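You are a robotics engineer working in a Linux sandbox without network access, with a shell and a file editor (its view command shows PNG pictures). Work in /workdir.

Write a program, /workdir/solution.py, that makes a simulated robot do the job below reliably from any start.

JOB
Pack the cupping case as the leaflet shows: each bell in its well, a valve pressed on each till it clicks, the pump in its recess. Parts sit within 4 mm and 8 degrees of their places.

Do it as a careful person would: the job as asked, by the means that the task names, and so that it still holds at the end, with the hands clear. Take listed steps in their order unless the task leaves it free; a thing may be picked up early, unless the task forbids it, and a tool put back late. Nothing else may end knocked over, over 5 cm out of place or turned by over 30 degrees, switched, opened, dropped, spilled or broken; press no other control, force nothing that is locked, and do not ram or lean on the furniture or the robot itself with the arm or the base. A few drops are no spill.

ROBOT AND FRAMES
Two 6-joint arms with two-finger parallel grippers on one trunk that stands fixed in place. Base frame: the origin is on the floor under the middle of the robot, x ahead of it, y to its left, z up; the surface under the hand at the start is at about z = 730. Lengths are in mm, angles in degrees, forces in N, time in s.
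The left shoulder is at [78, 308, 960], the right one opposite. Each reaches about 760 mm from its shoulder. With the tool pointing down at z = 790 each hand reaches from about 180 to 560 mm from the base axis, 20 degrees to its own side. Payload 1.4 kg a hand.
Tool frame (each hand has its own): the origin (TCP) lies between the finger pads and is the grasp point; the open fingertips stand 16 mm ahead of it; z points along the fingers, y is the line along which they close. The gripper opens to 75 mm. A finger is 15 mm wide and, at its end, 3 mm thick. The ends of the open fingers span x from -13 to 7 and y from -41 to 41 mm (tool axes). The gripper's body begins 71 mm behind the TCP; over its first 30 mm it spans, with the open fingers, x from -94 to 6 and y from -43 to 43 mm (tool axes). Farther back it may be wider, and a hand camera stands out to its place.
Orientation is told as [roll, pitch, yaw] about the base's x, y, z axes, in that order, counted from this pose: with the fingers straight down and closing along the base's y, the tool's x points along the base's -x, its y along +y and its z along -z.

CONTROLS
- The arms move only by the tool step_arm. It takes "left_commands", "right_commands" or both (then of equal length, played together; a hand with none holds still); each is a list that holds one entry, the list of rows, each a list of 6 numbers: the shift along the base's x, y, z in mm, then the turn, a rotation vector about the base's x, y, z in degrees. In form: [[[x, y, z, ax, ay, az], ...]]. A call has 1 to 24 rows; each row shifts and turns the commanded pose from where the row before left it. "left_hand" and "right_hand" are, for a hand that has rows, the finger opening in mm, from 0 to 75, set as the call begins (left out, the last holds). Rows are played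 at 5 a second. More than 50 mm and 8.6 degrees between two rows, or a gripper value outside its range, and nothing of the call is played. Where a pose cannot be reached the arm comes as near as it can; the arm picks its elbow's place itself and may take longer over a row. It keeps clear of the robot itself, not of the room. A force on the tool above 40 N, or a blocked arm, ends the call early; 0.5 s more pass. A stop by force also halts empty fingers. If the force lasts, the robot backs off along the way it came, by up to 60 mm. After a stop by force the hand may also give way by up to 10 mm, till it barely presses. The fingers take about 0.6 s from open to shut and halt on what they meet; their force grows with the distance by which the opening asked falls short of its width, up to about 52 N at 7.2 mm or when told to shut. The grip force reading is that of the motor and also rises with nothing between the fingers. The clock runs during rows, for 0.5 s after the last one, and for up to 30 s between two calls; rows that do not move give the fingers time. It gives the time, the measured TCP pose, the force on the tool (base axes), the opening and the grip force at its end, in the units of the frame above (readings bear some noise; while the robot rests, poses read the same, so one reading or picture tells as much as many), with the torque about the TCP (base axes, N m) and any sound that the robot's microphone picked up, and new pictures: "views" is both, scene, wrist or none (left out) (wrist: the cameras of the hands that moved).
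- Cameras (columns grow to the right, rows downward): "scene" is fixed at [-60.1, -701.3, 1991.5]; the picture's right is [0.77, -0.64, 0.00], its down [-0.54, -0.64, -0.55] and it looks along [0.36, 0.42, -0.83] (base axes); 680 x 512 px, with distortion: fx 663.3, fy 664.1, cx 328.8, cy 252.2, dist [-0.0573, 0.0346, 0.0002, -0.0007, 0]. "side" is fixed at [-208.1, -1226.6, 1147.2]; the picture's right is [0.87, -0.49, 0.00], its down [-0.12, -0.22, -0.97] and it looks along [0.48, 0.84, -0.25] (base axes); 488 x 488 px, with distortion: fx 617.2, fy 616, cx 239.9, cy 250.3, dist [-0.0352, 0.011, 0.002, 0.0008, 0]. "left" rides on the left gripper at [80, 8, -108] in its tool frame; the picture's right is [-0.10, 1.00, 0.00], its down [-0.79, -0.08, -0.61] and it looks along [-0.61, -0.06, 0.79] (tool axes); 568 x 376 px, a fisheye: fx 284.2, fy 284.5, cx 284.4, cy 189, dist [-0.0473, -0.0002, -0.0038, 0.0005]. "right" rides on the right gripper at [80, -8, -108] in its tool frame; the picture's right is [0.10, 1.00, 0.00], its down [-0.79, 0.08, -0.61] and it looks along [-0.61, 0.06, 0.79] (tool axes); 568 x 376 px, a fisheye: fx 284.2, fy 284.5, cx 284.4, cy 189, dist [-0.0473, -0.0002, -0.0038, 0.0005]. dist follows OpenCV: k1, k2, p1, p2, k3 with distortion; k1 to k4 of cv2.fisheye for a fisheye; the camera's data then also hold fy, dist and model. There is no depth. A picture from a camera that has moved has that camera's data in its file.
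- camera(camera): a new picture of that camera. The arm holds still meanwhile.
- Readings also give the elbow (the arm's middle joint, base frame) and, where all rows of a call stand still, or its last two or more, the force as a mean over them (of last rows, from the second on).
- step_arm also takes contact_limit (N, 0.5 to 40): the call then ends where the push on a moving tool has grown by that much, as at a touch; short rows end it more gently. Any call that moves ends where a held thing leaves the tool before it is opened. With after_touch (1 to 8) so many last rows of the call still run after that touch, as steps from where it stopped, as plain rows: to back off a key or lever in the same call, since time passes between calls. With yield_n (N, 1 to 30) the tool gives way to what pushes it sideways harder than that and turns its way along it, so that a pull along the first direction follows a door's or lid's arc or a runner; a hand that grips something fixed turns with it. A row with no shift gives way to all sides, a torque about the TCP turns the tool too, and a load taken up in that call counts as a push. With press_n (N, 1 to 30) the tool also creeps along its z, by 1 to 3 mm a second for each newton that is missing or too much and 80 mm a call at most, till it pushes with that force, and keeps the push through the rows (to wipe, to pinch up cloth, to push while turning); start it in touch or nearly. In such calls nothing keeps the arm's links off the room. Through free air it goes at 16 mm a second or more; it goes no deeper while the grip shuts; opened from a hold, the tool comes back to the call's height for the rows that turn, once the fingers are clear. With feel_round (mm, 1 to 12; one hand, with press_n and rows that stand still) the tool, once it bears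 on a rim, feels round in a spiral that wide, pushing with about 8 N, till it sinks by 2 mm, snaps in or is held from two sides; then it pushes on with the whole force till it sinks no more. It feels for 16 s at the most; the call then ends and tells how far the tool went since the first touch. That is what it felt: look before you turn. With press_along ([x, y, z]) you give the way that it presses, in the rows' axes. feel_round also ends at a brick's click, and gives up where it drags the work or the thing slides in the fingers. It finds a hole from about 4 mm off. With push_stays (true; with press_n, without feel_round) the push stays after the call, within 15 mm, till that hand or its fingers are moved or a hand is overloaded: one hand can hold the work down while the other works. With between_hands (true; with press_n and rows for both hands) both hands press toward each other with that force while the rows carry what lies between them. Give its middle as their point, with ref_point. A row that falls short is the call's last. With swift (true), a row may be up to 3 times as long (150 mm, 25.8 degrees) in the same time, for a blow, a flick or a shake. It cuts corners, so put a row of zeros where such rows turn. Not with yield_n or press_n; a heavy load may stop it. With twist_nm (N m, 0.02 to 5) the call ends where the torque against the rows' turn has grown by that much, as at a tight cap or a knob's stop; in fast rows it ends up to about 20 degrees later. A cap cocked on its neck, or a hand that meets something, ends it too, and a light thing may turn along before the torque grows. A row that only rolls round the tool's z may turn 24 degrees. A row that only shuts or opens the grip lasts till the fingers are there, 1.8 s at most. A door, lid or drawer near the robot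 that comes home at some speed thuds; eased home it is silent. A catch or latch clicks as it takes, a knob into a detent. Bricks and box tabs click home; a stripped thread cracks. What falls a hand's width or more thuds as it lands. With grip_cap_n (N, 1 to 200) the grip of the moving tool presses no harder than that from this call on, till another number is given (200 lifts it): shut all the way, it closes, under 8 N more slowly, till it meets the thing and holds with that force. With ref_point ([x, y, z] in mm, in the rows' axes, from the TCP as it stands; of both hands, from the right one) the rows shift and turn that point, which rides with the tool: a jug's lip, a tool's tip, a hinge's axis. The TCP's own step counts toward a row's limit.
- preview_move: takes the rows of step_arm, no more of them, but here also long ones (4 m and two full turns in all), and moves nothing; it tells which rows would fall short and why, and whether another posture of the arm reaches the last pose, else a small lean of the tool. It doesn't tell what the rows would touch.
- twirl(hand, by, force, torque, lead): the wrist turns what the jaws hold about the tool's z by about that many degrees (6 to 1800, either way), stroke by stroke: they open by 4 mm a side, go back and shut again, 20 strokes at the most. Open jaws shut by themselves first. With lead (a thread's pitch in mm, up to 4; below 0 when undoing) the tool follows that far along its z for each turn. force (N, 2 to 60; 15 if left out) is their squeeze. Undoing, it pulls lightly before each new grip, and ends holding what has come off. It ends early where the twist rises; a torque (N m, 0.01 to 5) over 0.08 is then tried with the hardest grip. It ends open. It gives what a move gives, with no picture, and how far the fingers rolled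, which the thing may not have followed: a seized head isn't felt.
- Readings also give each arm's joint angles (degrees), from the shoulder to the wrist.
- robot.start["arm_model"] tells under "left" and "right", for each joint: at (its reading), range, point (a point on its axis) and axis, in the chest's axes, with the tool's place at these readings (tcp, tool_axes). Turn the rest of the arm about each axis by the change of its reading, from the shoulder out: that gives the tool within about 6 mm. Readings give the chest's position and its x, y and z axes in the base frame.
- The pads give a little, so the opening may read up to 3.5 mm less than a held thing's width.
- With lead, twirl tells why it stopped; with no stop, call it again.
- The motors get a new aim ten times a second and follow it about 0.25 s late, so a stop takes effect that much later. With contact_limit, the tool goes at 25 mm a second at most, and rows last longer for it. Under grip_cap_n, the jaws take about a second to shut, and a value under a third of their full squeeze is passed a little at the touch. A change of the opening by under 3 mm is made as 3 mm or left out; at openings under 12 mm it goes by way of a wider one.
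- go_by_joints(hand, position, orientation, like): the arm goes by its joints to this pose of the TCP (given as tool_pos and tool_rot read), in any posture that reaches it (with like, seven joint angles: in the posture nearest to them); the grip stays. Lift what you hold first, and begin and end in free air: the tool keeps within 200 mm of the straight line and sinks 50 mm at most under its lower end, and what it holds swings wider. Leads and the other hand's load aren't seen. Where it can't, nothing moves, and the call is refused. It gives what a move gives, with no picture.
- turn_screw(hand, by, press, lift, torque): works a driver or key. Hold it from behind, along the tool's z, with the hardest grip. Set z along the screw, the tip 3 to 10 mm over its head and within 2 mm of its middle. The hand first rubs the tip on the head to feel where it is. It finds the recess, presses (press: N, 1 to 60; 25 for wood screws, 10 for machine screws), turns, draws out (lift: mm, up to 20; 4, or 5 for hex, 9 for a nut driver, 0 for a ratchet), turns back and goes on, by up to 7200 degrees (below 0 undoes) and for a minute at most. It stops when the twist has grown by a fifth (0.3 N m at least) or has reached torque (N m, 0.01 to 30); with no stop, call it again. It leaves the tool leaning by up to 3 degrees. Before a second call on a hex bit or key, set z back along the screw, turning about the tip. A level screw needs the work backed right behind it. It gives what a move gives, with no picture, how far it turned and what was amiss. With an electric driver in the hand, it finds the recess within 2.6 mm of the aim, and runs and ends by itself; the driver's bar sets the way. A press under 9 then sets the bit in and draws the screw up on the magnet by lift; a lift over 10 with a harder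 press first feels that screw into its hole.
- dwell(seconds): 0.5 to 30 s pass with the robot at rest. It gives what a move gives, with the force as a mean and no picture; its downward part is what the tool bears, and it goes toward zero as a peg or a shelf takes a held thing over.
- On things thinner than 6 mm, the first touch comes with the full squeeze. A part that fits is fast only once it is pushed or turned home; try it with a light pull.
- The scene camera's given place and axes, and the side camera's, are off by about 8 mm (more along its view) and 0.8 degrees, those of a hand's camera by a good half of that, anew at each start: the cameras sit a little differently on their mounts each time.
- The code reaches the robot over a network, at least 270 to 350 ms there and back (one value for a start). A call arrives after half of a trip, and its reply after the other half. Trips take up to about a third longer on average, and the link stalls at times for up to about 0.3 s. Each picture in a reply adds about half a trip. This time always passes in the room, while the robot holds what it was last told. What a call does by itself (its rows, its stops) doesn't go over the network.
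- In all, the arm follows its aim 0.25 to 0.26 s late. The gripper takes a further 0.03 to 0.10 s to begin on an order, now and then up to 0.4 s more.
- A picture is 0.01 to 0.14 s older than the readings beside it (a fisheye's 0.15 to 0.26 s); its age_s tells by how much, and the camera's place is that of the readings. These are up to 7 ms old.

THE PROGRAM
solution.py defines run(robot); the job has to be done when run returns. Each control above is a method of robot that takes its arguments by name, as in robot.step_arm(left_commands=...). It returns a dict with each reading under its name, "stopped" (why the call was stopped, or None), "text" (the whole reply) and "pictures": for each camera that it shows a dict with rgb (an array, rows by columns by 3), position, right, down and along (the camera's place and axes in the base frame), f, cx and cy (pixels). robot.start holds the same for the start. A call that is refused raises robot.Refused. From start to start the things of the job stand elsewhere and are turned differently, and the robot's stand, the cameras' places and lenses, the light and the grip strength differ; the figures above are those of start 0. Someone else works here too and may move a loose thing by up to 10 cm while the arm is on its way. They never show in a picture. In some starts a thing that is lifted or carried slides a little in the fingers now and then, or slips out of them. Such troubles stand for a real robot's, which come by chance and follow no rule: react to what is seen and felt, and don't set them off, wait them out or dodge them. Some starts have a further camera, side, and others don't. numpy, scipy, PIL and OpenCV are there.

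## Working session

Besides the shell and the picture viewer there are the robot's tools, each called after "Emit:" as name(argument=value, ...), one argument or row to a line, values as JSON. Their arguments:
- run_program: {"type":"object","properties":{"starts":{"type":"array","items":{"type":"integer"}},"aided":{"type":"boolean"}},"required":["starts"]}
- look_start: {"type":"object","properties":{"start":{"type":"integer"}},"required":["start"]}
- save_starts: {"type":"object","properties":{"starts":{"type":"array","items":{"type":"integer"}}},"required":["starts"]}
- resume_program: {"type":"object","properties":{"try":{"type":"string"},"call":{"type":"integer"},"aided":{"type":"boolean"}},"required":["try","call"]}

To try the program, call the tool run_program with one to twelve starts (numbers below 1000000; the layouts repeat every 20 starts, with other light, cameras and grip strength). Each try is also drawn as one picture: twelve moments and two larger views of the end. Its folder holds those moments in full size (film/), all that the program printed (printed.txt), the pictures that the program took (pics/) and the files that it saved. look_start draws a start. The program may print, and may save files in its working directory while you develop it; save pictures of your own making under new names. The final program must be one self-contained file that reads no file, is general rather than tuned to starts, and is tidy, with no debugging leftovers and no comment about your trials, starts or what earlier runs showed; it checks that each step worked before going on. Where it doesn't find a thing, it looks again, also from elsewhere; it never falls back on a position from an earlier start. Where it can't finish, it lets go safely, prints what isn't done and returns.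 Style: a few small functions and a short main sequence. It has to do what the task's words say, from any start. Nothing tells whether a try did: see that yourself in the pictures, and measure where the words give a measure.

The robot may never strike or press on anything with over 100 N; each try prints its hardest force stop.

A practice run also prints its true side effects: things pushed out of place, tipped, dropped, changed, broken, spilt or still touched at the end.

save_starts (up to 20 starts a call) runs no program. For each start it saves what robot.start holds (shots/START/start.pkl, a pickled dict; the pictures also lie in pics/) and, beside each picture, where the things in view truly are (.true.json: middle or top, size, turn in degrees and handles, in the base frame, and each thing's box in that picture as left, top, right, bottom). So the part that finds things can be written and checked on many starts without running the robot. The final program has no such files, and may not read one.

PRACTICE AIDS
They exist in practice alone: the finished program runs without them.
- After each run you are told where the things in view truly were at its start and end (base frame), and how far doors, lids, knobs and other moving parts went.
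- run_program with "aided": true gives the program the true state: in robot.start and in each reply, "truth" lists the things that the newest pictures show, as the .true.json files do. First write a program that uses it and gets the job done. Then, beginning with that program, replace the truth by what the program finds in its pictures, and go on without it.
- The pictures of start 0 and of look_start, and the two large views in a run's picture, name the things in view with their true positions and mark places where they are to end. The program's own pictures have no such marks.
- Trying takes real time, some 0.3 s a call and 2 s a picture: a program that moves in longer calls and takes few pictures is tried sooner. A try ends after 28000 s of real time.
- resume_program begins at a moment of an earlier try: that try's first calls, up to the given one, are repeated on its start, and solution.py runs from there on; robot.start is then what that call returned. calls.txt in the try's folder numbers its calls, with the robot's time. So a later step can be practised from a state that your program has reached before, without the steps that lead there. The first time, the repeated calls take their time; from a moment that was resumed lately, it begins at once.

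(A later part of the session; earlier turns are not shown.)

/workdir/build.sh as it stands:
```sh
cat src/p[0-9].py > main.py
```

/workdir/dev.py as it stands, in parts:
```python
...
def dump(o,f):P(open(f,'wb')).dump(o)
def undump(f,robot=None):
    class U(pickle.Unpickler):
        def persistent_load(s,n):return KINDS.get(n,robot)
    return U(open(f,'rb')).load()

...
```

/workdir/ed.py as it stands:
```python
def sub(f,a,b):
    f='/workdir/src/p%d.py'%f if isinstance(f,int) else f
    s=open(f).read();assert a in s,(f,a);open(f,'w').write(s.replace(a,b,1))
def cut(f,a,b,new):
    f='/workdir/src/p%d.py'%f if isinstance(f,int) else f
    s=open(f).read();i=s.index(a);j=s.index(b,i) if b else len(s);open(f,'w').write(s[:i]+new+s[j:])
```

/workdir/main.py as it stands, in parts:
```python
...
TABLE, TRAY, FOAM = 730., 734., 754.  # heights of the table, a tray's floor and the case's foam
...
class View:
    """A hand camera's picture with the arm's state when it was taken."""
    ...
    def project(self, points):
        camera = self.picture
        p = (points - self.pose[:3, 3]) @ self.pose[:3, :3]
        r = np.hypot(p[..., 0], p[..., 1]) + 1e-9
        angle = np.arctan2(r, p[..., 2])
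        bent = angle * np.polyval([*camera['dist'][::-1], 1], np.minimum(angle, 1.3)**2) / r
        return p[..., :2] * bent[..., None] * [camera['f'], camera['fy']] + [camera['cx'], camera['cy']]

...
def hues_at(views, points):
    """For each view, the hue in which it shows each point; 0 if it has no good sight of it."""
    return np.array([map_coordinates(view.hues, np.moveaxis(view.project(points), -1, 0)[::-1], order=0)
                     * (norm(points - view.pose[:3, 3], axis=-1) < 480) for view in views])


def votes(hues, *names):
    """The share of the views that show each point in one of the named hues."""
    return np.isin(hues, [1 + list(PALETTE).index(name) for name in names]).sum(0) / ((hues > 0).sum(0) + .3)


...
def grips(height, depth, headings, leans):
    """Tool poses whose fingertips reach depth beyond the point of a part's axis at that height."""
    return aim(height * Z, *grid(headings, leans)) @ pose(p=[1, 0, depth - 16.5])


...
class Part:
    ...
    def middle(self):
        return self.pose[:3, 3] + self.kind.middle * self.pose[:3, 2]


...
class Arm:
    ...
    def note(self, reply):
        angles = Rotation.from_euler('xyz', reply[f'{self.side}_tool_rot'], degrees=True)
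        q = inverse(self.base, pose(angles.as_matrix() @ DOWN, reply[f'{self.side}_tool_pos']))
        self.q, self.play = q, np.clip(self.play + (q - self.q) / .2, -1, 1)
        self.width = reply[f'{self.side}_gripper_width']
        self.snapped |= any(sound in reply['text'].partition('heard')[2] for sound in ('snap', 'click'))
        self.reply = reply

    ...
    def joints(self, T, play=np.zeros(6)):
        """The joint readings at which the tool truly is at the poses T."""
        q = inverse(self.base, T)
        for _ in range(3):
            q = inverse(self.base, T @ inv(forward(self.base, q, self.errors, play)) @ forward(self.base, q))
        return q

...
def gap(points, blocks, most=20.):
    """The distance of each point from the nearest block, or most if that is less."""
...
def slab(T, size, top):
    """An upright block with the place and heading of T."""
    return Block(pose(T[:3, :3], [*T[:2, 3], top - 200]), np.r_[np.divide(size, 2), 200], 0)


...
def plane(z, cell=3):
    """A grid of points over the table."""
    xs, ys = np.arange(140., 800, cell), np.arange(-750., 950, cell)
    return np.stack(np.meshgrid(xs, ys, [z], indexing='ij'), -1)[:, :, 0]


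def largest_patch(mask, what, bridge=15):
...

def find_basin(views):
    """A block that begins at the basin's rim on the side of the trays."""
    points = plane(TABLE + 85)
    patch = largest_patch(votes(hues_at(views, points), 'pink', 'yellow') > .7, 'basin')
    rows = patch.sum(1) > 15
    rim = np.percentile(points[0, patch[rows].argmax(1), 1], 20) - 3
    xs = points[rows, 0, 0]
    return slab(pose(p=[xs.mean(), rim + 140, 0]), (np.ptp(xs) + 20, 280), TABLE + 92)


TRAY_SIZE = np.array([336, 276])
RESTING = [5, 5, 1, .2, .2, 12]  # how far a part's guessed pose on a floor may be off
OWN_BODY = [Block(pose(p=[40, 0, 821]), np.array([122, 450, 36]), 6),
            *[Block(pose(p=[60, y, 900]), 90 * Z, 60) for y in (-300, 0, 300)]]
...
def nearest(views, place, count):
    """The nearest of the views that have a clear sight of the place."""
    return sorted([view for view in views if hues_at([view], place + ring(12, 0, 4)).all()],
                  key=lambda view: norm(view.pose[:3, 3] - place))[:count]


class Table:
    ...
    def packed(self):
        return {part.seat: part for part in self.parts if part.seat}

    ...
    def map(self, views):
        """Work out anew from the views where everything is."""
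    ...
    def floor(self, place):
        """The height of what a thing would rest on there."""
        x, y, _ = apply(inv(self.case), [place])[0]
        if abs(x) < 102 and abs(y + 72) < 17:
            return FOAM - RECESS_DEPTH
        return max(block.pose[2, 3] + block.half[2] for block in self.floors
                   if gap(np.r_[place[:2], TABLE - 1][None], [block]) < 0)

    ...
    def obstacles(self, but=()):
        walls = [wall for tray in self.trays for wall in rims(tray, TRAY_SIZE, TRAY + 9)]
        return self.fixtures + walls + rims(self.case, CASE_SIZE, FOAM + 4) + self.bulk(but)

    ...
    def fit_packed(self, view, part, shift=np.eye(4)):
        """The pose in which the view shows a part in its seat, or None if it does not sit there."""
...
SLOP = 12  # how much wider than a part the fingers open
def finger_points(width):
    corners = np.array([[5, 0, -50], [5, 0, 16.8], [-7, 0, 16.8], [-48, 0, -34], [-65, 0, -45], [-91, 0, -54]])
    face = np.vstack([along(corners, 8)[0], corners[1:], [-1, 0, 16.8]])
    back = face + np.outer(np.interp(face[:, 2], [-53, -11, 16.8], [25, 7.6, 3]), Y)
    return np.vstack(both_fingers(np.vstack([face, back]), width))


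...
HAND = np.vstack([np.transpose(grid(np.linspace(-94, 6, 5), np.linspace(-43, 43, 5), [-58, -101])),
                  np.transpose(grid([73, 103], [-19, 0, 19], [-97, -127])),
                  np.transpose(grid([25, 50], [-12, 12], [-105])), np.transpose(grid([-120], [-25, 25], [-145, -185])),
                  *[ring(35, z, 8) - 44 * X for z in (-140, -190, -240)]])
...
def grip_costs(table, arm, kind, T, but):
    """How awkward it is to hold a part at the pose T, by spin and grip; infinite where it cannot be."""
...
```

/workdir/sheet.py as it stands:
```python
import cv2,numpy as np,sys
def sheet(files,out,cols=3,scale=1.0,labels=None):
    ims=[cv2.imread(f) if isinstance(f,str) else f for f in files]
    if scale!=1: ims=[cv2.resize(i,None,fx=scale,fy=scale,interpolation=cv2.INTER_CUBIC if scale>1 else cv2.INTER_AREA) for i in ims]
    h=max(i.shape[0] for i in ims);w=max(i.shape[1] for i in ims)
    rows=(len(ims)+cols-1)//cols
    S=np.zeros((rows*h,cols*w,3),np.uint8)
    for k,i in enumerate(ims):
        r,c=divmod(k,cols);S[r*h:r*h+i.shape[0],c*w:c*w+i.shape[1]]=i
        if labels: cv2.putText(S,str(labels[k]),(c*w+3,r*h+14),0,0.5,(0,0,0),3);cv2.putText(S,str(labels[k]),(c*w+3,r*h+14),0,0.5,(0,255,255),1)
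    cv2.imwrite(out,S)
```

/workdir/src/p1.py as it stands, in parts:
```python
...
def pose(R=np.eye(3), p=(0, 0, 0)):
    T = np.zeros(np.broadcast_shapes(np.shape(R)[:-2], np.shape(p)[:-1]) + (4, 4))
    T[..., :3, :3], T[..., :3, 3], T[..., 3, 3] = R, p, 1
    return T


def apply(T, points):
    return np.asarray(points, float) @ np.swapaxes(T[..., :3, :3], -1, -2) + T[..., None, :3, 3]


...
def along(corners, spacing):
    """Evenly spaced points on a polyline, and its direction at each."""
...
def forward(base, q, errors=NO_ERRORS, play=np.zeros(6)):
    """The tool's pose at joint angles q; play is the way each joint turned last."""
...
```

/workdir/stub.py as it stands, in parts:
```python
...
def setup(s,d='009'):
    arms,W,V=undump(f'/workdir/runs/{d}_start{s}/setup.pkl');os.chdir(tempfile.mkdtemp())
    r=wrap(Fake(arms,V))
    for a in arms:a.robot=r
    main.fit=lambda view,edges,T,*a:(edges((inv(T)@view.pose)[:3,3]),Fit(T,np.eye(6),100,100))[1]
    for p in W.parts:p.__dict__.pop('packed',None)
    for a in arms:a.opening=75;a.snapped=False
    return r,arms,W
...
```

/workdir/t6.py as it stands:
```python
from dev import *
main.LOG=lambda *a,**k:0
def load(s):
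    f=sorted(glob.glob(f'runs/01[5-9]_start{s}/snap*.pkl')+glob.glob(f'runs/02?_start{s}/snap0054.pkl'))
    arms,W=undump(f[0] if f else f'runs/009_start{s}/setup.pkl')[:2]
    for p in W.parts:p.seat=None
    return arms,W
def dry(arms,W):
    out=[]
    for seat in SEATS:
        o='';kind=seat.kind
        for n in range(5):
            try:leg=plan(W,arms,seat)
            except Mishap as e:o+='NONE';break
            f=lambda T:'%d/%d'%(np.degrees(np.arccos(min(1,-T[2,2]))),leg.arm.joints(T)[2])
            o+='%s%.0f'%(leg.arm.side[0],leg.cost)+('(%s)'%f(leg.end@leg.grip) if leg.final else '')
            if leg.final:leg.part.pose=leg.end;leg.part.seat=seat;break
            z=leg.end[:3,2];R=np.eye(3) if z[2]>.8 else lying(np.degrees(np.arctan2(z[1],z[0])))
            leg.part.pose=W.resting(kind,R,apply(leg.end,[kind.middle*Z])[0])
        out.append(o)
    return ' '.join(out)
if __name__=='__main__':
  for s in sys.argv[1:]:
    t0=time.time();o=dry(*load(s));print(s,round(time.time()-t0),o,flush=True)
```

View /workdir/v/a.png

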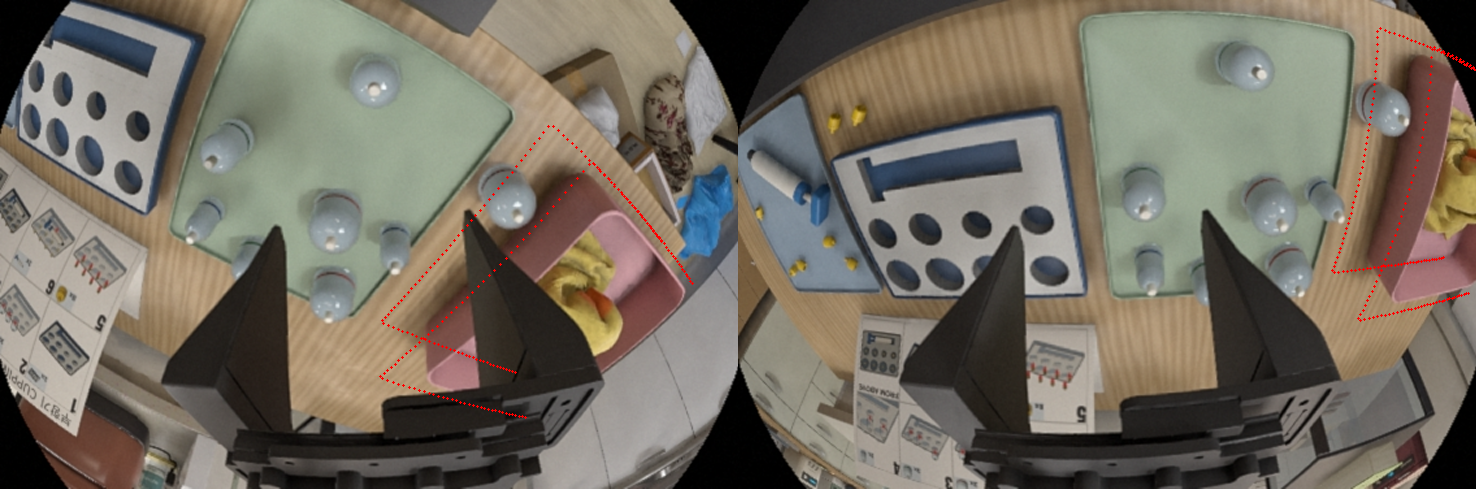

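```bash
cd /workdir && cat > t21.py <<'E'
from t6 import *
from sheet import sheet
def basin(views):
    points = plane(TABLE)
    patch = largest_patch(votes(hues_at(views, points), 'pink') > .7, 'basin')
    rows = patch.sum(1) > 8
    xs, ys = points[rows, 0, 0], points[0, patch[rows].argmax(1), 1]
    return xs,ys
ims=[]
for s in 12,3,11,0,6,9:
    arms,W,V=undump(f'runs/009_start{s}/setup.pkl')
    xs,ys=basin(V);print(s,W.fixtures[1].pose[1,3]-140,xs[[0,-1]],ys[::10])
    foot=np.percentile(ys,30);x=xs[ys<foot+8]
    v=nearest(V,np.array([x.mean(),foot,780]),1)[0]
    im=cv2.resize(v.picture['rgb'][...,::-1],None,fx=1.6,fy=1.6,interpolation=cv2.INTER_CUBIC)
    for z,c in (730,(0,0,255)),(815,(0,255,0)):
        for u in v.project(along([[x[0],foot+100,z],[x[0],foot,z],[x[-1],foot,z],[x[-1],foot+100,z]],8)[0]):cv2.circle(im,tuple(np.int32(u*1.6).tolist()),1,c,-1)
    ims.append(im[:520,380:]);print(v.pose[:3,3])
sheet(ims,'v/a.png',3,.9)
E
python3 t21.py
```

```text
12 579.0 [185. 536.] [669. 639. 636. 636. 636. 636. 633. 636. 636. 639. 645. 675.]
[ 313.87  444.57 1047.6 ]
3 567.0 [311. 623.] [777. 612. 606. 609. 609. 609. 609. 612. 612. 612. 615.]
[ 312.43  470.69 1050.91]
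11 537.0 [233. 626.] [747. 594. 588. 588. 588. 588. 588. 588. 588. 588. 588. 618. 618. 639.]
[ 321.15  462.31 1039.12]
0 426.0 [260. 662.] [729. 456. 441. 441. 444. 444. 444. 447. 447. 450. 450. 462. 480. 498.]
[ 313.22  456.78 1045.06]
6 564.0 [245. 605.] [729. 648. 627. 627. 624. 624. 621. 621. 618. 618. 612. 621. 642.]
[ 335.2   437.33 1047.26]
9 498.0 [191. 608.] [729. 567. 537. 537. 537. 537. 537. 540. 540. 540. 540. 549. 588. 588.]
[ 311.09  449.26 1047.79]
```

View /workdir/v/a.png

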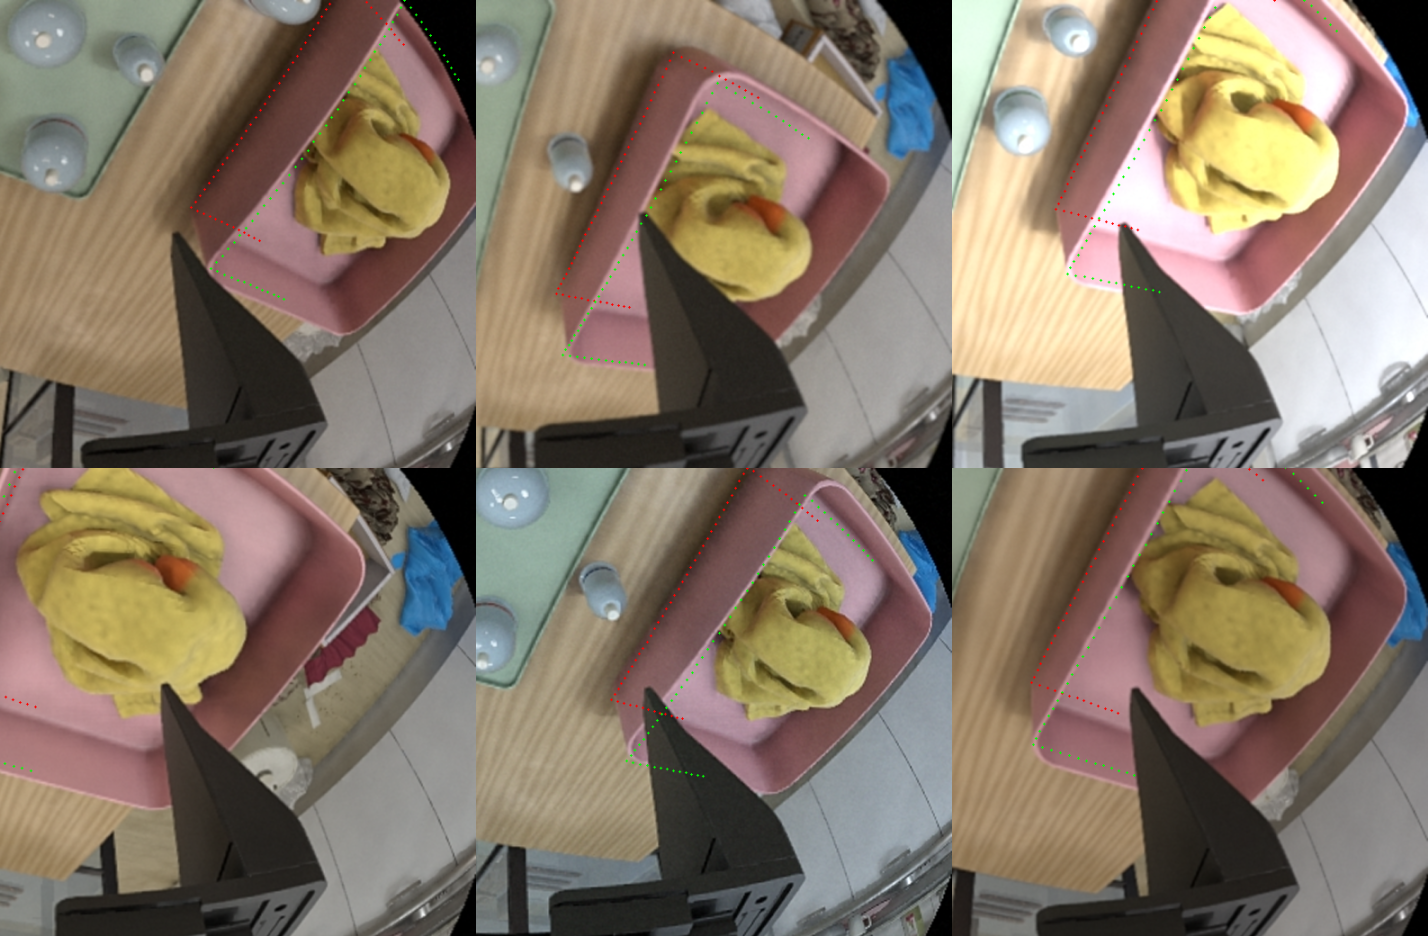

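```bash
cd /workdir && python3 - <<'E'
from ed import *
cut(5,'def find_basin','TRAY_SIZE =','''def find_basin(views):
    """A block round the basin, found from its foot on the side of the trays."""
    points = plane(TABLE)
    patch = largest_patch(votes(hues_at(views, points), 'pink') > .7, 'basin')
    rows = patch.sum(1) > 8
    xs, ys = points[rows, 0, 0], points[0, patch[rows].argmax(1), 1]
    foot = np.percentile(ys, 30)
    return slab(pose(p=[xs[ys < foot + 12].mean(), foot + 130, 0]), (340, 280), TABLE + 92)


''')
E
sh build.sh; cat > t22.py <<'E'
from t6 import *
for s in 12,7,10,9,3,11:
    arms,W,V=undump(f'runs/009_start{s}/setup.pkl');W.fixtures[1]=find_basin(V);dump((arms,W,V),f'runs/009_start{s}/setup.pkl')
    for p in W.parts:
        others=[q for q in W.parts if q.kind is p.kind]
        C=np.array([grip_costs(W,a,p.kind,p.pose,[p]) for a in arms])
        if C.min()>8:
            i,j,k=np.unravel_index(C.argmin(),C.shape);a=arms[i];T=p.pose@p.kind.spins[j]@p.kind.grips[k];q=a.joints(T[None]);tr=forward(a.base,q,a.errors);w=p.kind.widths[k]+SLOP
            fi,ha=apply(tr,finger_points(w)),apply(tr,HAND)
            print(s,p.kind.name,p.middle.round(),p.pose[:3,2].round(1),a.side,C.min().round(),k,q[0].round(),T[:3,2].round(1),'f',gap(fi,W.obstacles([p])).min().round(1),gap(fi,W.floors).min().round(1),'h',gap(ha,W.obstacles([p])).min().round(1),gap(np.r_[ha[0],fi[0]],OWN_BODY).min().round(1),gap(apply(forward(a.base,q),HAND),OWN_BODY).min().round(1))
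E
python3 t22.py
```

```text
12 valve [222.  11. 738.] [ 0.7 -0.7 -0. ] left 73.0 28 [-58.  53.  -5. -35.  -2.  10.] [-0.2  0.2 -1. ] f -1.5 0.5 h 20.0 8.0 6.0
12 valve [219. -34. 738.] [ 0.8 -0.6  0. ] left 60.0 28 [-60.  60. -18. -29.  -4.  19.] [-0.2  0.2 -1. ] f -1.0 0.3 h 16.4 6.7 5.9
7 valve [ 202. -326.  739.] [-1.  -0.1  0. ] right 73.0 3 [ -3.  34.  43. -56.  -4.  11.] [-0.4 -0.  -0.9] f -0.8 2.4 h 1.5 10.6 9.9
10 valve [ 459. -193.  743.] [-0.6 -0.8  0. ] right 31.0 5 [ 17.  67. -34. -18.   4.  35.] [-0.2  0.  -1. ] f 0.6 0.6 h 20.0 20.0 20.0
9 valve [ 239. -218.  742.] [0.5 0.9 0. ] right 34.0 37 [  9.  24.  49. -68.   9. -42.] [-0.1  0.1 -1. ] f 0.2 1.3 h 20.0 3.5 3.2
3 valve [ 600. -119.  743.] [-0. -1.  0.] right 8.0 30 [  13.   71.  -44.  -33.   -2. -105.] [ 0.2 -0.  -1. ] f 11.7 1.3 h 20.0 20.0 20.0
```

```bash
cd /workdir && python3 stub.py 12 | tail -1; cat > t23.py <<'E'
from dev import *
# offline check of seat recognition on a re-survey of an earlier try
def views_at(d,n0,n1,arms):
    V=[];f=open(d+'/log.pkl','rb');i=0
    while i<=n1:
        n,k,o=pickle.load(f)
        for a in arms:a.note(o)
        if i>=n0 and n!='start':
            for a in arms:
                if a.side in o['pictures']:V.append(View(a,dict(o['pictures'][a.side],rgb=cv2.imdecode(o['pictures'][a.side]['rgb'],1))))
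        i+=1
    return V
if __name__=='__main__':
  main.LOG=lambda *a,**k:print(*a[:4]) if a[0]=='map' else 0
  for d,n0,n1 in ('015_start1',104,156),('015_start2',417,468),('015_start3',183,234),('015_start2',1368,1420):
    arms,W=undump(f'runs/{d}/snap0054.pkl');V=views_at('runs/'+d,n0,n1,arms);t0=time.time()
    W.map(V);print(d,len(V),round(time.time()-t0),[(p.kind.name,p.middle.round()) for p in W.parts if not p.seat and abs(W.floor(p.middle)-732)>4])
    print([sum(W.fit_packed(v,p) is not None for v in nearest(V,p.middle,4)) for p in W.packed.values()])
E
python3 t23.py
```

```text
797.8000000000251 568 17
map [ 484.02 -104.32] 2 [0, 0, 0, 0, 0]
015_start1 24 8 []
[3, 4]
map [514.99 -53.6 ] 7 [0, 0, 0, 0, 0]
015_start2 24 5 []
[4, 4, 4, 4, 4, 4, 4]
map [531.87  70.87] 2 [1, 0, 0, 0, 0]
015_start3 24 14 []
[4, 4]
map [516.26 -54.65] 1 [3, 2, 2, 8, 0]
015_start2 25 19 []
[3]
```

Emit:
run_program(
  starts=[1,3,4,7,12,13,14,15],
  aided=true,
)

```text
start 1: the program ran to its end; ended at 1379 s after 832 calls; force stops 0; side effects: none; picture: runs/016_start1/film.png
truly, at the start (base frame, mm): cupping case middle [484.0, -109.0, 744.0], turned -90.0 degrees; medium cupping bell middle [344.0, 145.0, 766.0], turned 90.0 degrees; large cupping bell middle [453.0, 379.0, 762.0], turned -90.0 degrees; large cupping bell middle [550.0, 291.0, 766.0], turned 0.0 degrees; large cupping bell middle [450.0, 119.0, 766.0], turned 0.0 degrees; small cupping bell middle [532.0, 106.0, 766.0], turned -92.0 degrees; small cupping bell middle [310.0, 207.0, 766.0], turned 131.0 degrees; medium cupping bell middle [586.0, 211.0, 766.0], turned 174.0 degrees; medium cupping bell middle [369.0, 282.0, 766.0], turned 85.0 degrees; hand pump middle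 [365.0, -406.0, 750.0], turned 86.0 degrees; cup valve middle [528.0, -374.0, 742.0], turned 96.0 degrees; cup valve middle [543.0, -341.0, 742.0], turned -173.0 degrees; cup valve middle [547.0, -456.0, 742.0], turned 148.0 degrees; cup valve middle [568.0, -286.0, 743.0], turned 178.0 degrees; cup valve middle [426.0, -362.0, 743.0], turned -95.0 degrees; cup valve middle [318.0, -146.0, 738.0], turned -162.0 degrees
truly, at the end (base frame, mm): cupping case middle [484.0, -109.0, 744.0], turned -90.0 degrees; medium cupping bell middle [485.0, -144.0, 767.0], turned 52.0 degrees; large cupping bell middle [556.0, -214.0, 767.0], turned 140.0 degrees; large cupping bell middle [556.0, -145.0, 767.0], turned -79.0 degrees; large cupping bell middle [557.0, -73.0, 767.0], turned -29.0 degrees; small cupping bell middle [487.0, -3.0, 767.0], turned -111.0 degrees; small cupping bell middle [487.0, -73.0, 767.0], turned 96.0 degrees; medium cupping bell middle [555.0, -3.0, 767.0], turned 155.0 degrees; medium cupping bell middle [485.0, -215.0, 767.0], turned 2.0 degrees; hand pump middle [413.0, -109.0, 758.0], turned -90.0 degrees; cup valve middle [487.0, -3.0, 801.0], turned -45.0 degrees; cup valve middle [485.0, -215.0, 801.0], turned 73.0 degrees; cup valve middle [485.0, -144.0, 801.0], turned 89.0 degrees; cup valve middle [487.0, -73.0, 801.0], turned -140.0 degrees; cup valve middle [555.0, -3.0, 801.0], turned -15.0 degrees; cup valve middle [556.0, -214.0, 801.0], turned 85.0 degrees
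the case is not where it was; looking again
the case is packed

start 3: the program ran to its end; ended at 1310 s after 749 calls; force stops 0; side effects: none; picture: runs/016_start3/film.png
truly, at the start (base frame, mm): cupping case middle [530.0, 50.0, 744.0], turned -90.0 degrees; medium cupping bell middle [373.0, 360.0, 766.0], turned -177.0 degrees; large cupping bell middle [400.0, 269.0, 766.0], turned 0.0 degrees; large cupping bell middle [624.0, 438.0, 766.0], turned 42.0 degrees; large cupping bell middle [500.0, 325.0, 766.0], turned -136.0 degrees; small cupping bell middle [576.0, 294.0, 766.0], turned 111.0 degrees; small cupping bell middle [462.0, 536.0, 762.0], turned 141.0 degrees; medium cupping bell middle [600.0, 355.0, 766.0], turned 0.0 degrees; medium cupping bell middle [389.0, 454.0, 766.0], turned 0.0 degrees; hand pump middle [417.0, -258.0, 750.0], turned 87.0 degrees; cup valve middle [591.0, -143.0, 742.0], turned -92.0 degrees; cup valve middle [479.0, -194.0, 742.0], turned 45.0 degrees; cup valve middle [586.0, -307.0, 742.0], turned 140.0 degrees; cup valve middle [613.0, -345.0, 745.0], turned 1.0 degrees; cup valve middle [355.0, -209.0, 742.0], turned 143.0 degrees; cup valve middle [568.0, -189.0, 742.0], turned -57.0 degrees
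truly, at the end (base frame, mm): cupping case middle [530.0, 50.0, 744.0], turned -90.0 degrees; medium cupping bell middle [533.0, 14.0, 767.0], turned 136.0 degrees; large cupping bell middle [601.0, 85.0, 767.0], turned -19.0 degrees; large cupping bell middle [603.0, 14.0, 767.0], turned -17.0 degrees; large cupping bell middle [601.0, -55.0, 767.0], turned 169.0 degrees; small cupping bell middle [531.0, 155.0, 767.0], turned 99.0 degrees; small cupping bell middle [533.0, 85.0, 767.0], turned 23.0 degrees; medium cupping bell middle [531.0, -56.0, 767.0], turned -42.0 degrees; medium cupping bell middle [603.0, 154.0, 767.0], turned -58.0 degrees; hand pump middle [417.0, -258.0, 750.0], turned 87.0 degrees; cup valve middle [590.0, -143.0, 743.0], turned 179.0 degrees; cup valve middle [361.0, -13.0, 739.0], turned -136.0 degrees; cup valve middle [584.0, -308.0, 743.0], turned -133.0 degrees; cup valve middle [613.0, -345.0, 745.0], turned 1.0 degrees; cup valve middle [354.0, -211.0, 743.0], turned -130.0 degrees; cup valve middle [566.0, -190.0, 743.0], turned -144.0 degrees
the case is not where it was; looking again
the case is not where it was; looking again
the case is not where it was; looking again
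the case is not where it was; looking again
the case is not where it was; looking again
the case is not where it was; looking again
not packed: valve, valve, valve, valve, valve, valve, valve, pump

start 4: the program ran to its end; ended at 1441 s after 821 calls; force stops 0; side effects: none; picture: runs/016_start4/film.png
truly, at the start (base frame, mm): cupping case middle [488.0, -102.0, 744.0], turned -90.0 degrees; medium cupping bell middle [358.0, 303.0, 766.0], turned -92.0 degrees; large cupping bell middle [342.0, 218.0, 766.0], turned -13.0 degrees; large cupping bell middle [550.0, 291.0, 766.0], turned 0.0 degrees; large cupping bell middle [450.0, 119.0, 766.0], turned 0.0 degrees; small cupping bell middle [534.0, 123.0, 766.0], turned -177.0 degrees; small cupping bell middle [332.0, 386.0, 762.0], turned -137.0 degrees; medium cupping bell middle [530.0, 204.0, 766.0], turned -53.0 degrees; medium cupping bell middle [418.0, 303.0, 766.0], turned -176.0 degrees; hand pump middle [365.0, -406.0, 750.0], turned 86.0 degrees; cup valve middle [531.0, -303.0, 742.0], turned 91.0 degrees; cup valve middle [462.0, -390.0, 742.0], turned 176.0 degrees; cup valve middle [525.0, -440.0, 742.0], turned 169.0 degrees; cup valve middle [560.0, -495.0, 745.0], turned 0.0 degrees; cup valve middle [401.0, -290.0, 742.0], turned -91.0 degrees; cup valve middle [284.0, -222.0, 738.0], turned -179.0 degrees
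truly, at the end (base frame, mm): cupping case middle [490.0, -103.0, 744.0], turned -90.0 degrees; medium cupping bell middle [563.0, 1.0, 767.0], turned -118.0 degrees; large cupping bell middle [562.0, -69.0, 767.0], turned -45.0 degrees; large cupping bell middle [561.0, -210.0, 767.0], turned -50.0 degrees; large cupping bell middle [561.0, -140.0, 767.0], turned -35.0 degrees; small cupping bell middle [491.0, 3.0, 767.0], turned -178.0 degrees; small cupping bell middle [494.0, -69.0, 767.0], turned 123.0 degrees; medium cupping bell middle [493.0, -209.0, 767.0], turned -86.0 degrees; medium cupping bell middle [493.0, -139.0, 767.0], turned 132.0 degrees; hand pump middle [365.0, -406.0, 750.0], turned 86.0 degrees; cup valve middle [529.0, -303.0, 743.0], turned 180.0 degrees; cup valve middle [561.0, -140.0, 801.0], turned 88.0 degrees; cup valve middle [525.0, -442.0, 743.0], turned -102.0 degrees; cup valve middle [562.0, -69.0, 801.0], turned 48.0 degrees; cup valve middle [399.0, -290.0, 743.0], turned -179.0 degrees; cup valve middle [284.0, -222.0, 738.0], turned -179.0 degrees
a large bell is not where it was; looking again
the case is not where it was; looking again
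the case is not where it was; looking again
the case is not where it was; looking again
the case is not where it was; looking again
the case is not where it was; looking again
not packed: valve, valve, valve, valve, valve, pump

start 7: the program ran to its end; ended at 1526 s after 915 calls; force stops 0; side effects: none; picture: runs/016_start7/film.png
truly, at the start (base frame, mm): cupping case middle [471.0, -99.0, 744.0], turned -92.0 degrees; medium cupping bell middle [389.0, 270.0, 766.0], turned 100.0 degrees; large cupping bell middle [300.0, 119.0, 766.0], turned 0.0 degrees; large cupping bell middle [500.0, 291.0, 766.0], turned 0.0 degrees; large cupping bell middle [400.0, 119.0, 766.0], turned 0.0 degrees; small cupping bell middle [466.0, 146.0, 766.0], turned -10.0 degrees; small cupping bell middle [417.0, 375.0, 762.0], turned -55.0 degrees; medium cupping bell middle [472.0, 207.0, 766.0], turned -176.0 degrees; medium cupping bell middle [309.0, 219.0, 766.0], turned -165.0 degrees; hand pump middle [315.0, -406.0, 750.0], turned 86.0 degrees; cup valve middle [285.0, -180.0, 738.0], turned -124.0 degrees; cup valve middle [508.0, -333.0, 743.0], turned -61.0 degrees; cup valve middle [465.0, -510.0, 742.0], turned 90.0 degrees; cup valve middle [510.0, -495.0, 745.0], turned 0.0 degrees; cup valve middle [376.0, -305.0, 743.0], turned -88.0 degrees; cup valve middle [465.0, -298.0, 743.0], turned -52.0 degrees
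truly, at the end (base frame, mm): cupping case middle [473.0, -101.0, 744.0], turned -93.0 degrees; medium cupping bell middle [551.0, 0.0, 767.0], turned 66.0 degrees; large cupping bell middle [547.0, -69.0, 767.0], turned -37.0 degrees; large cupping bell middle [540.0, -208.0, 767.0], turned -63.0 degrees; large cupping bell middle [542.0, -140.0, 767.0], turned 9.0 degrees; small cupping bell middle [481.0, 4.0, 767.0], turned -24.0 degrees; small cupping bell middle [478.0, -67.0, 767.0], turned -111.0 degrees; medium cupping bell middle [471.0, -205.0, 767.0], turned 155.0 degrees; medium cupping bell middle [472.0, -136.0, 767.0], turned 150.0 degrees; hand pump middle [316.0, -406.0, 750.0], turned 86.0 degrees; cup valve middle [285.0, -180.0, 738.0], turned -124.0 degrees; cup valve middle [509.0, -333.0, 743.0], turned -61.0 degrees; cup valve middle [401.0, -361.0, 745.0], turned 49.0 degrees; cup valve middle [547.0, -69.0, 801.0], turned 46.0 degrees; cup valve middle [542.0, -140.0, 801.0], turned -153.0 degrees; cup valve middle [466.0, -299.0, 743.0], turned -52.0 degrees
a large bell is not where it was; looking again
a valve did not go into its place; looking again
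the case is not where it was; looking again
the case is not where it was; looking again
the case is not where it was; looking again
the case is not where it was; looking again
not packed: valve, valve, valve, valve, valve, pump

start 12: the program ran to its end; ended at 1581 s after 935 calls; force stops 0; side effects: none; picture: runs/016_start12/film.png
truly, at the start (base frame, mm): cupping case middle [380.0, 100.0, 744.0], turned -90.0 degrees; medium cupping bell middle [233.0, 410.0, 766.0], turned 26.0 degrees; large cupping bell middle [377.0, 448.0, 766.0], turned -103.0 degrees; large cupping bell middle [470.0, 492.0, 766.0], turned 45.0 degrees; large cupping bell middle [260.0, 580.0, 762.0], turned 65.0 degrees; small cupping bell middle [450.0, 319.0, 766.0], turned 0.0 degrees; small cupping bell middle [370.0, 515.0, 766.0], turned 79.0 degrees; medium cupping bell middle [477.0, 389.0, 766.0], turned 98.0 degrees; medium cupping bell middle [356.0, 315.0, 766.0], turned 87.0 degrees; hand pump middle [272.0, -178.0, 750.0], turned 51.0 degrees; cup valve middle [393.0, -135.0, 742.0], turned 86.0 degrees; cup valve middle [434.0, -112.0, 742.0], turned -136.0 degrees; cup valve middle [432.0, -261.0, 742.0], turned -137.0 degrees; cup valve middle [446.0, -301.0, 745.0], turned 1.0 degrees; cup valve middle [232.0, 11.0, 738.0], turned -48.0 degrees; cup valve middle [230.0, -33.0, 738.0], turned -39.0 degrees
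truly, at the end (base frame, mm): cupping case middle [380.0, 100.0, 744.0], turned -90.0 degrees; medium cupping bell middle [382.0, -6.0, 767.0], turned -101.0 degrees; large cupping bell middle [451.0, 134.0, 767.0], turned -145.0 degrees; large cupping bell middle [453.0, 64.0, 767.0], turned -14.0 degrees; large cupping bell middle [451.0, -6.0, 767.0], turned -74.0 degrees; small cupping bell middle [381.0, 205.0, 767.0], turned -21.0 degrees; small cupping bell middle [382.0, 135.0, 767.0], turned 9.0 degrees; medium cupping bell middle [381.0, 64.0, 767.0], turned 43.0 degrees; medium cupping bell middle [451.0, 204.0, 767.0], turned 44.0 degrees; hand pump middle [278.0, -177.0, 750.0], turned 51.0 degrees; cup valve middle [451.0, 204.0, 801.0], turned 153.0 degrees; cup valve middle [453.0, 64.0, 801.0], turned 42.0 degrees; cup valve middle [451.0, -6.0, 801.0], turned 30.0 degrees; cup valve middle [451.0, 134.0, 801.0], turned 51.0 degrees; cup valve middle [232.0, 11.0, 738.0], turned -48.0 degrees; cup valve middle [230.0, -33.0, 738.0], turned -39.0 degrees
a valve is not where it was; looking again
the fingers did not get round a valve; looking again
the fingers did not get round a valve; looking again
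the fingers did not get round a valve; looking again
the fingers did not get round a valve; looking again
the fingers did not get round a valve; looking again
not packed: valve, valve, pump

start 13: the program ran to its end; ended at 1360 s after 779 calls; force stops 0; side effects: none; picture: runs/016_start13/film.png
truly, at the start (base frame, mm): cupping case middle [511.0, 122.0, 744.0], turned -85.0 degrees; medium cupping bell middle [456.0, 448.0, 766.0], turned 65.0 degrees; large cupping bell middle [368.0, 410.0, 766.0], turned 67.0 degrees; large cupping bell middle [575.0, 507.0, 766.0], turned -165.0 degrees; large cupping bell middle [452.0, 349.0, 766.0], turned 2.0 degrees; small cupping bell middle [555.0, 341.0, 766.0], turned 77.0 degrees; small cupping bell middle [328.0, 489.0, 766.0], turned -71.0 degrees; medium cupping bell middle [558.0, 410.0, 766.0], turned -1.0 degrees; medium cupping bell middle [405.0, 531.0, 766.0], turned -133.0 degrees; hand pump middle [365.0, -206.0, 750.0], turned 86.0 degrees; cup valve middle [444.0, -105.0, 742.0], turned -96.0 degrees; cup valve middle [559.0, -138.0, 742.0], turned 122.0 degrees; cup valve middle [516.0, -300.0, 742.0], turned -145.0 degrees; cup valve middle [553.0, -206.0, 742.0], turned 172.0 degrees; cup valve middle [555.0, -91.0, 742.0], turned 167.0 degrees; cup valve middle [308.0, -160.0, 742.0], turned -57.0 degrees
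truly, at the end (base frame, mm): cupping case middle [512.0, 122.0, 744.0], turned -85.0 degrees; medium cupping bell middle [518.0, 86.0, 767.0], turned 25.0 degrees; large cupping bell middle [581.0, 164.0, 767.0], turned 37.0 degrees; large cupping bell middle [594.0, 24.0, 767.0], turned 104.0 degrees; large cupping bell middle [585.0, 95.0, 767.0], turned -4.0 degrees; small cupping bell middle [505.0, 226.0, 767.0], turned 63.0 degrees; small cupping bell middle [511.0, 157.0, 767.0], turned -124.0 degrees; medium cupping bell middle [524.0, 17.0, 767.0], turned -45.0 degrees; medium cupping bell middle [575.0, 233.0, 767.0], turned -176.0 degrees; hand pump middle [365.0, -206.0, 750.0], turned 86.0 degrees; cup valve middle [329.0, 6.0, 741.0], turned 150.0 degrees; cup valve middle [557.0, -138.0, 743.0], turned -150.0 degrees; cup valve middle [585.0, 95.0, 801.0], turned 155.0 degrees; cup valve middle [552.0, -208.0, 743.0], turned -104.0 degrees; cup valve middle [555.0, -92.0, 743.0], turned -110.0 degrees; cup valve middle [307.0, -161.0, 743.0], turned -136.0 degrees
no small bell was found; looking again
the case is not where it was; looking again
the case is not where it was; looking again
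the case is not where it was; looking again
the case is not where it was; looking again
the case is not where it was; looking again
not packed: valve, valve, valve, valve, valve, valve, pump

start 14: the program ran to its end; ended at 1043 s after 552 calls; force stops 0; side effects: none; picture: runs/016_start14/film.png
truly, at the start (base frame, mm): cupping case middle [386.0, -96.0, 744.0], turned -88.0 degrees; medium cupping bell middle [276.0, 176.0, 766.0], turned 15.0 degrees; large cupping bell middle [389.0, 376.0, 762.0], turned -15.0 degrees; large cupping bell middle [464.0, 289.0, 766.0], turned 79.0 degrees; large cupping bell middle [270.0, 271.0, 766.0], turned 115.0 degrees; small cupping bell middle [491.0, 217.0, 766.0], turned -75.0 degrees; small cupping bell middle [263.0, 382.0, 762.0], turned 11.0 degrees; medium cupping bell middle [433.0, 178.0, 766.0], turned 11.0 degrees; medium cupping bell middle [362.0, 218.0, 766.0], turned -139.0 degrees; hand pump middle [332.0, -318.0, 750.0], turned -178.0 degrees; cup valve middle [205.0, -334.0, 742.0], turned -26.0 degrees; cup valve middle [460.0, -375.0, 745.0], turned 0.0 degrees; cup valve middle [460.0, -435.0, 745.0], turned 0.0 degrees; cup valve middle [470.0, -524.0, 742.0], turned -61.0 degrees; cup valve middle [229.0, -201.0, 738.0], turned 179.0 degrees; cup valve middle [225.0, -139.0, 738.0], turned 66.0 degrees
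truly, at the end (base frame, mm): cupping case middle [386.0, -95.0, 744.0], turned -88.0 degrees; medium cupping bell middle [390.0, -130.0, 767.0], turned -26.0 degrees; large cupping bell middle [462.0, -199.0, 767.0], turned -98.0 degrees; large cupping bell middle [457.0, -58.0, 767.0], turned 44.0 degrees; large cupping bell middle [461.0, -128.0, 767.0], turned 69.0 degrees; small cupping bell middle [383.0, 10.0, 767.0], turned -130.0 degrees; small cupping bell middle [263.0, 382.0, 762.0], turned 11.0 degrees; medium cupping bell middle [455.0, 12.0, 767.0], turned -8.0 degrees; medium cupping bell middle [391.0, -200.0, 767.0], turned -178.0 degrees; hand pump middle [332.0, -318.0, 750.0], turned -178.0 degrees; cup valve middle [205.0, -334.0, 742.0], turned -26.0 degrees; cup valve middle [460.0, -375.0, 745.0], turned 0.0 degrees; cup valve middle [460.0, -435.0, 745.0], turned 0.0 degrees; cup valve middle [470.0, -524.0, 742.0], turned -61.0 degrees; cup valve middle [229.0, -201.0, 738.0], turned 179.0 degrees; cup valve middle [225.0, -139.0, 738.0], turned 66.0 degrees
a small bell is not where it was; looking again
a small bell is not where it was; looking again
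a small bell is not where it was; looking again
a small bell is not where it was; looking again
a small bell is not where it was; looking again
a small bell is not where it was; looking again
not packed: small bell, valve, valve, valve, valve, valve, valve, valve, valve, pump

start 15: the program ran to its end; ended at 1362 s after 811 calls; force stops 0; side effects: none; picture: runs/016_start15/film.png
truly, at the start (base frame, mm): cupping case middle [455.0, 89.0, 744.0], turned 8.0 degrees; medium cupping bell middle [471.0, 573.0, 762.0], turned 142.0 degrees; large cupping bell middle [302.0, 579.0, 762.0], turned -103.0 degrees; large cupping bell middle [570.0, 456.0, 766.0], turned -32.0 degrees; large cupping bell middle [318.0, 389.0, 766.0], turned 51.0 degrees; small cupping bell middle [568.0, 269.0, 766.0], turned 90.0 degrees; small cupping bell middle [350.0, 475.0, 766.0], turned -1.0 degrees; medium cupping bell middle [523.0, 358.0, 766.0], turned -46.0 degrees; medium cupping bell middle [422.0, 277.0, 766.0], turned 51.0 degrees; hand pump middle [390.0, -163.0, 750.0], turned -79.0 degrees; cup valve middle [543.0, -102.0, 742.0], turned -87.0 degrees; cup valve middle [301.0, -84.0, 742.0], turned -97.0 degrees; cup valve middle [560.0, -235.0, 745.0], turned 0.0 degrees; cup valve middle [560.0, -295.0, 745.0], turned 0.0 degrees; cup valve middle [509.0, -90.0, 742.0], turned 70.0 degrees; cup valve middle [522.0, -187.0, 742.0], turned 147.0 degrees
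truly, at the end (base frame, mm): cupping case middle [455.0, 89.0, 744.0], turned 8.0 degrees; large cupping bell middle [480.0, 165.0, 767.0], turned 126.0 degrees; large cupping bell middle [547.0, 175.0, 767.0], turned -90.0 degrees; large cupping bell middle [409.0, 154.0, 767.0], turned -7.0 degrees; small cupping bell middle [421.0, 85.0, 767.0], turned 53.0 degrees; small cupping bell middle [345.0, 80.0, 770.0], turned -71.0 degrees; medium cupping bell middle [488.0, 97.0, 767.0], turned -68.0 degrees; medium cupping bell middle [340.0, 145.0, 767.0], turned 22.0 degrees; hand pump middle [533.0, -36.0, 784.0], turned -86.0 degrees; cup valve middle [340.0, 145.0, 801.0], turned -59.0 degrees; cup valve middle [290.0, 3.0, 741.0], turned 166.0 degrees; cup valve middle [480.0, 165.0, 801.0], turned 140.0 degrees; cup valve middle [409.0, 154.0, 801.0], turned 49.0 degrees; cup valve middle [336.0, 86.0, 802.0], turned -79.0 degrees; cup valve middle [488.0, 97.0, 801.0], turned 161.0 degrees; cup valve middle [558.0, 107.0, 801.0], turned -105.0 degrees
the fingers did not get round a valve; looking again
the case is not where it was; looking again
the case is not where it was; looking again
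the case was not found
not packed: valve, valve, valve, valve, pump
```

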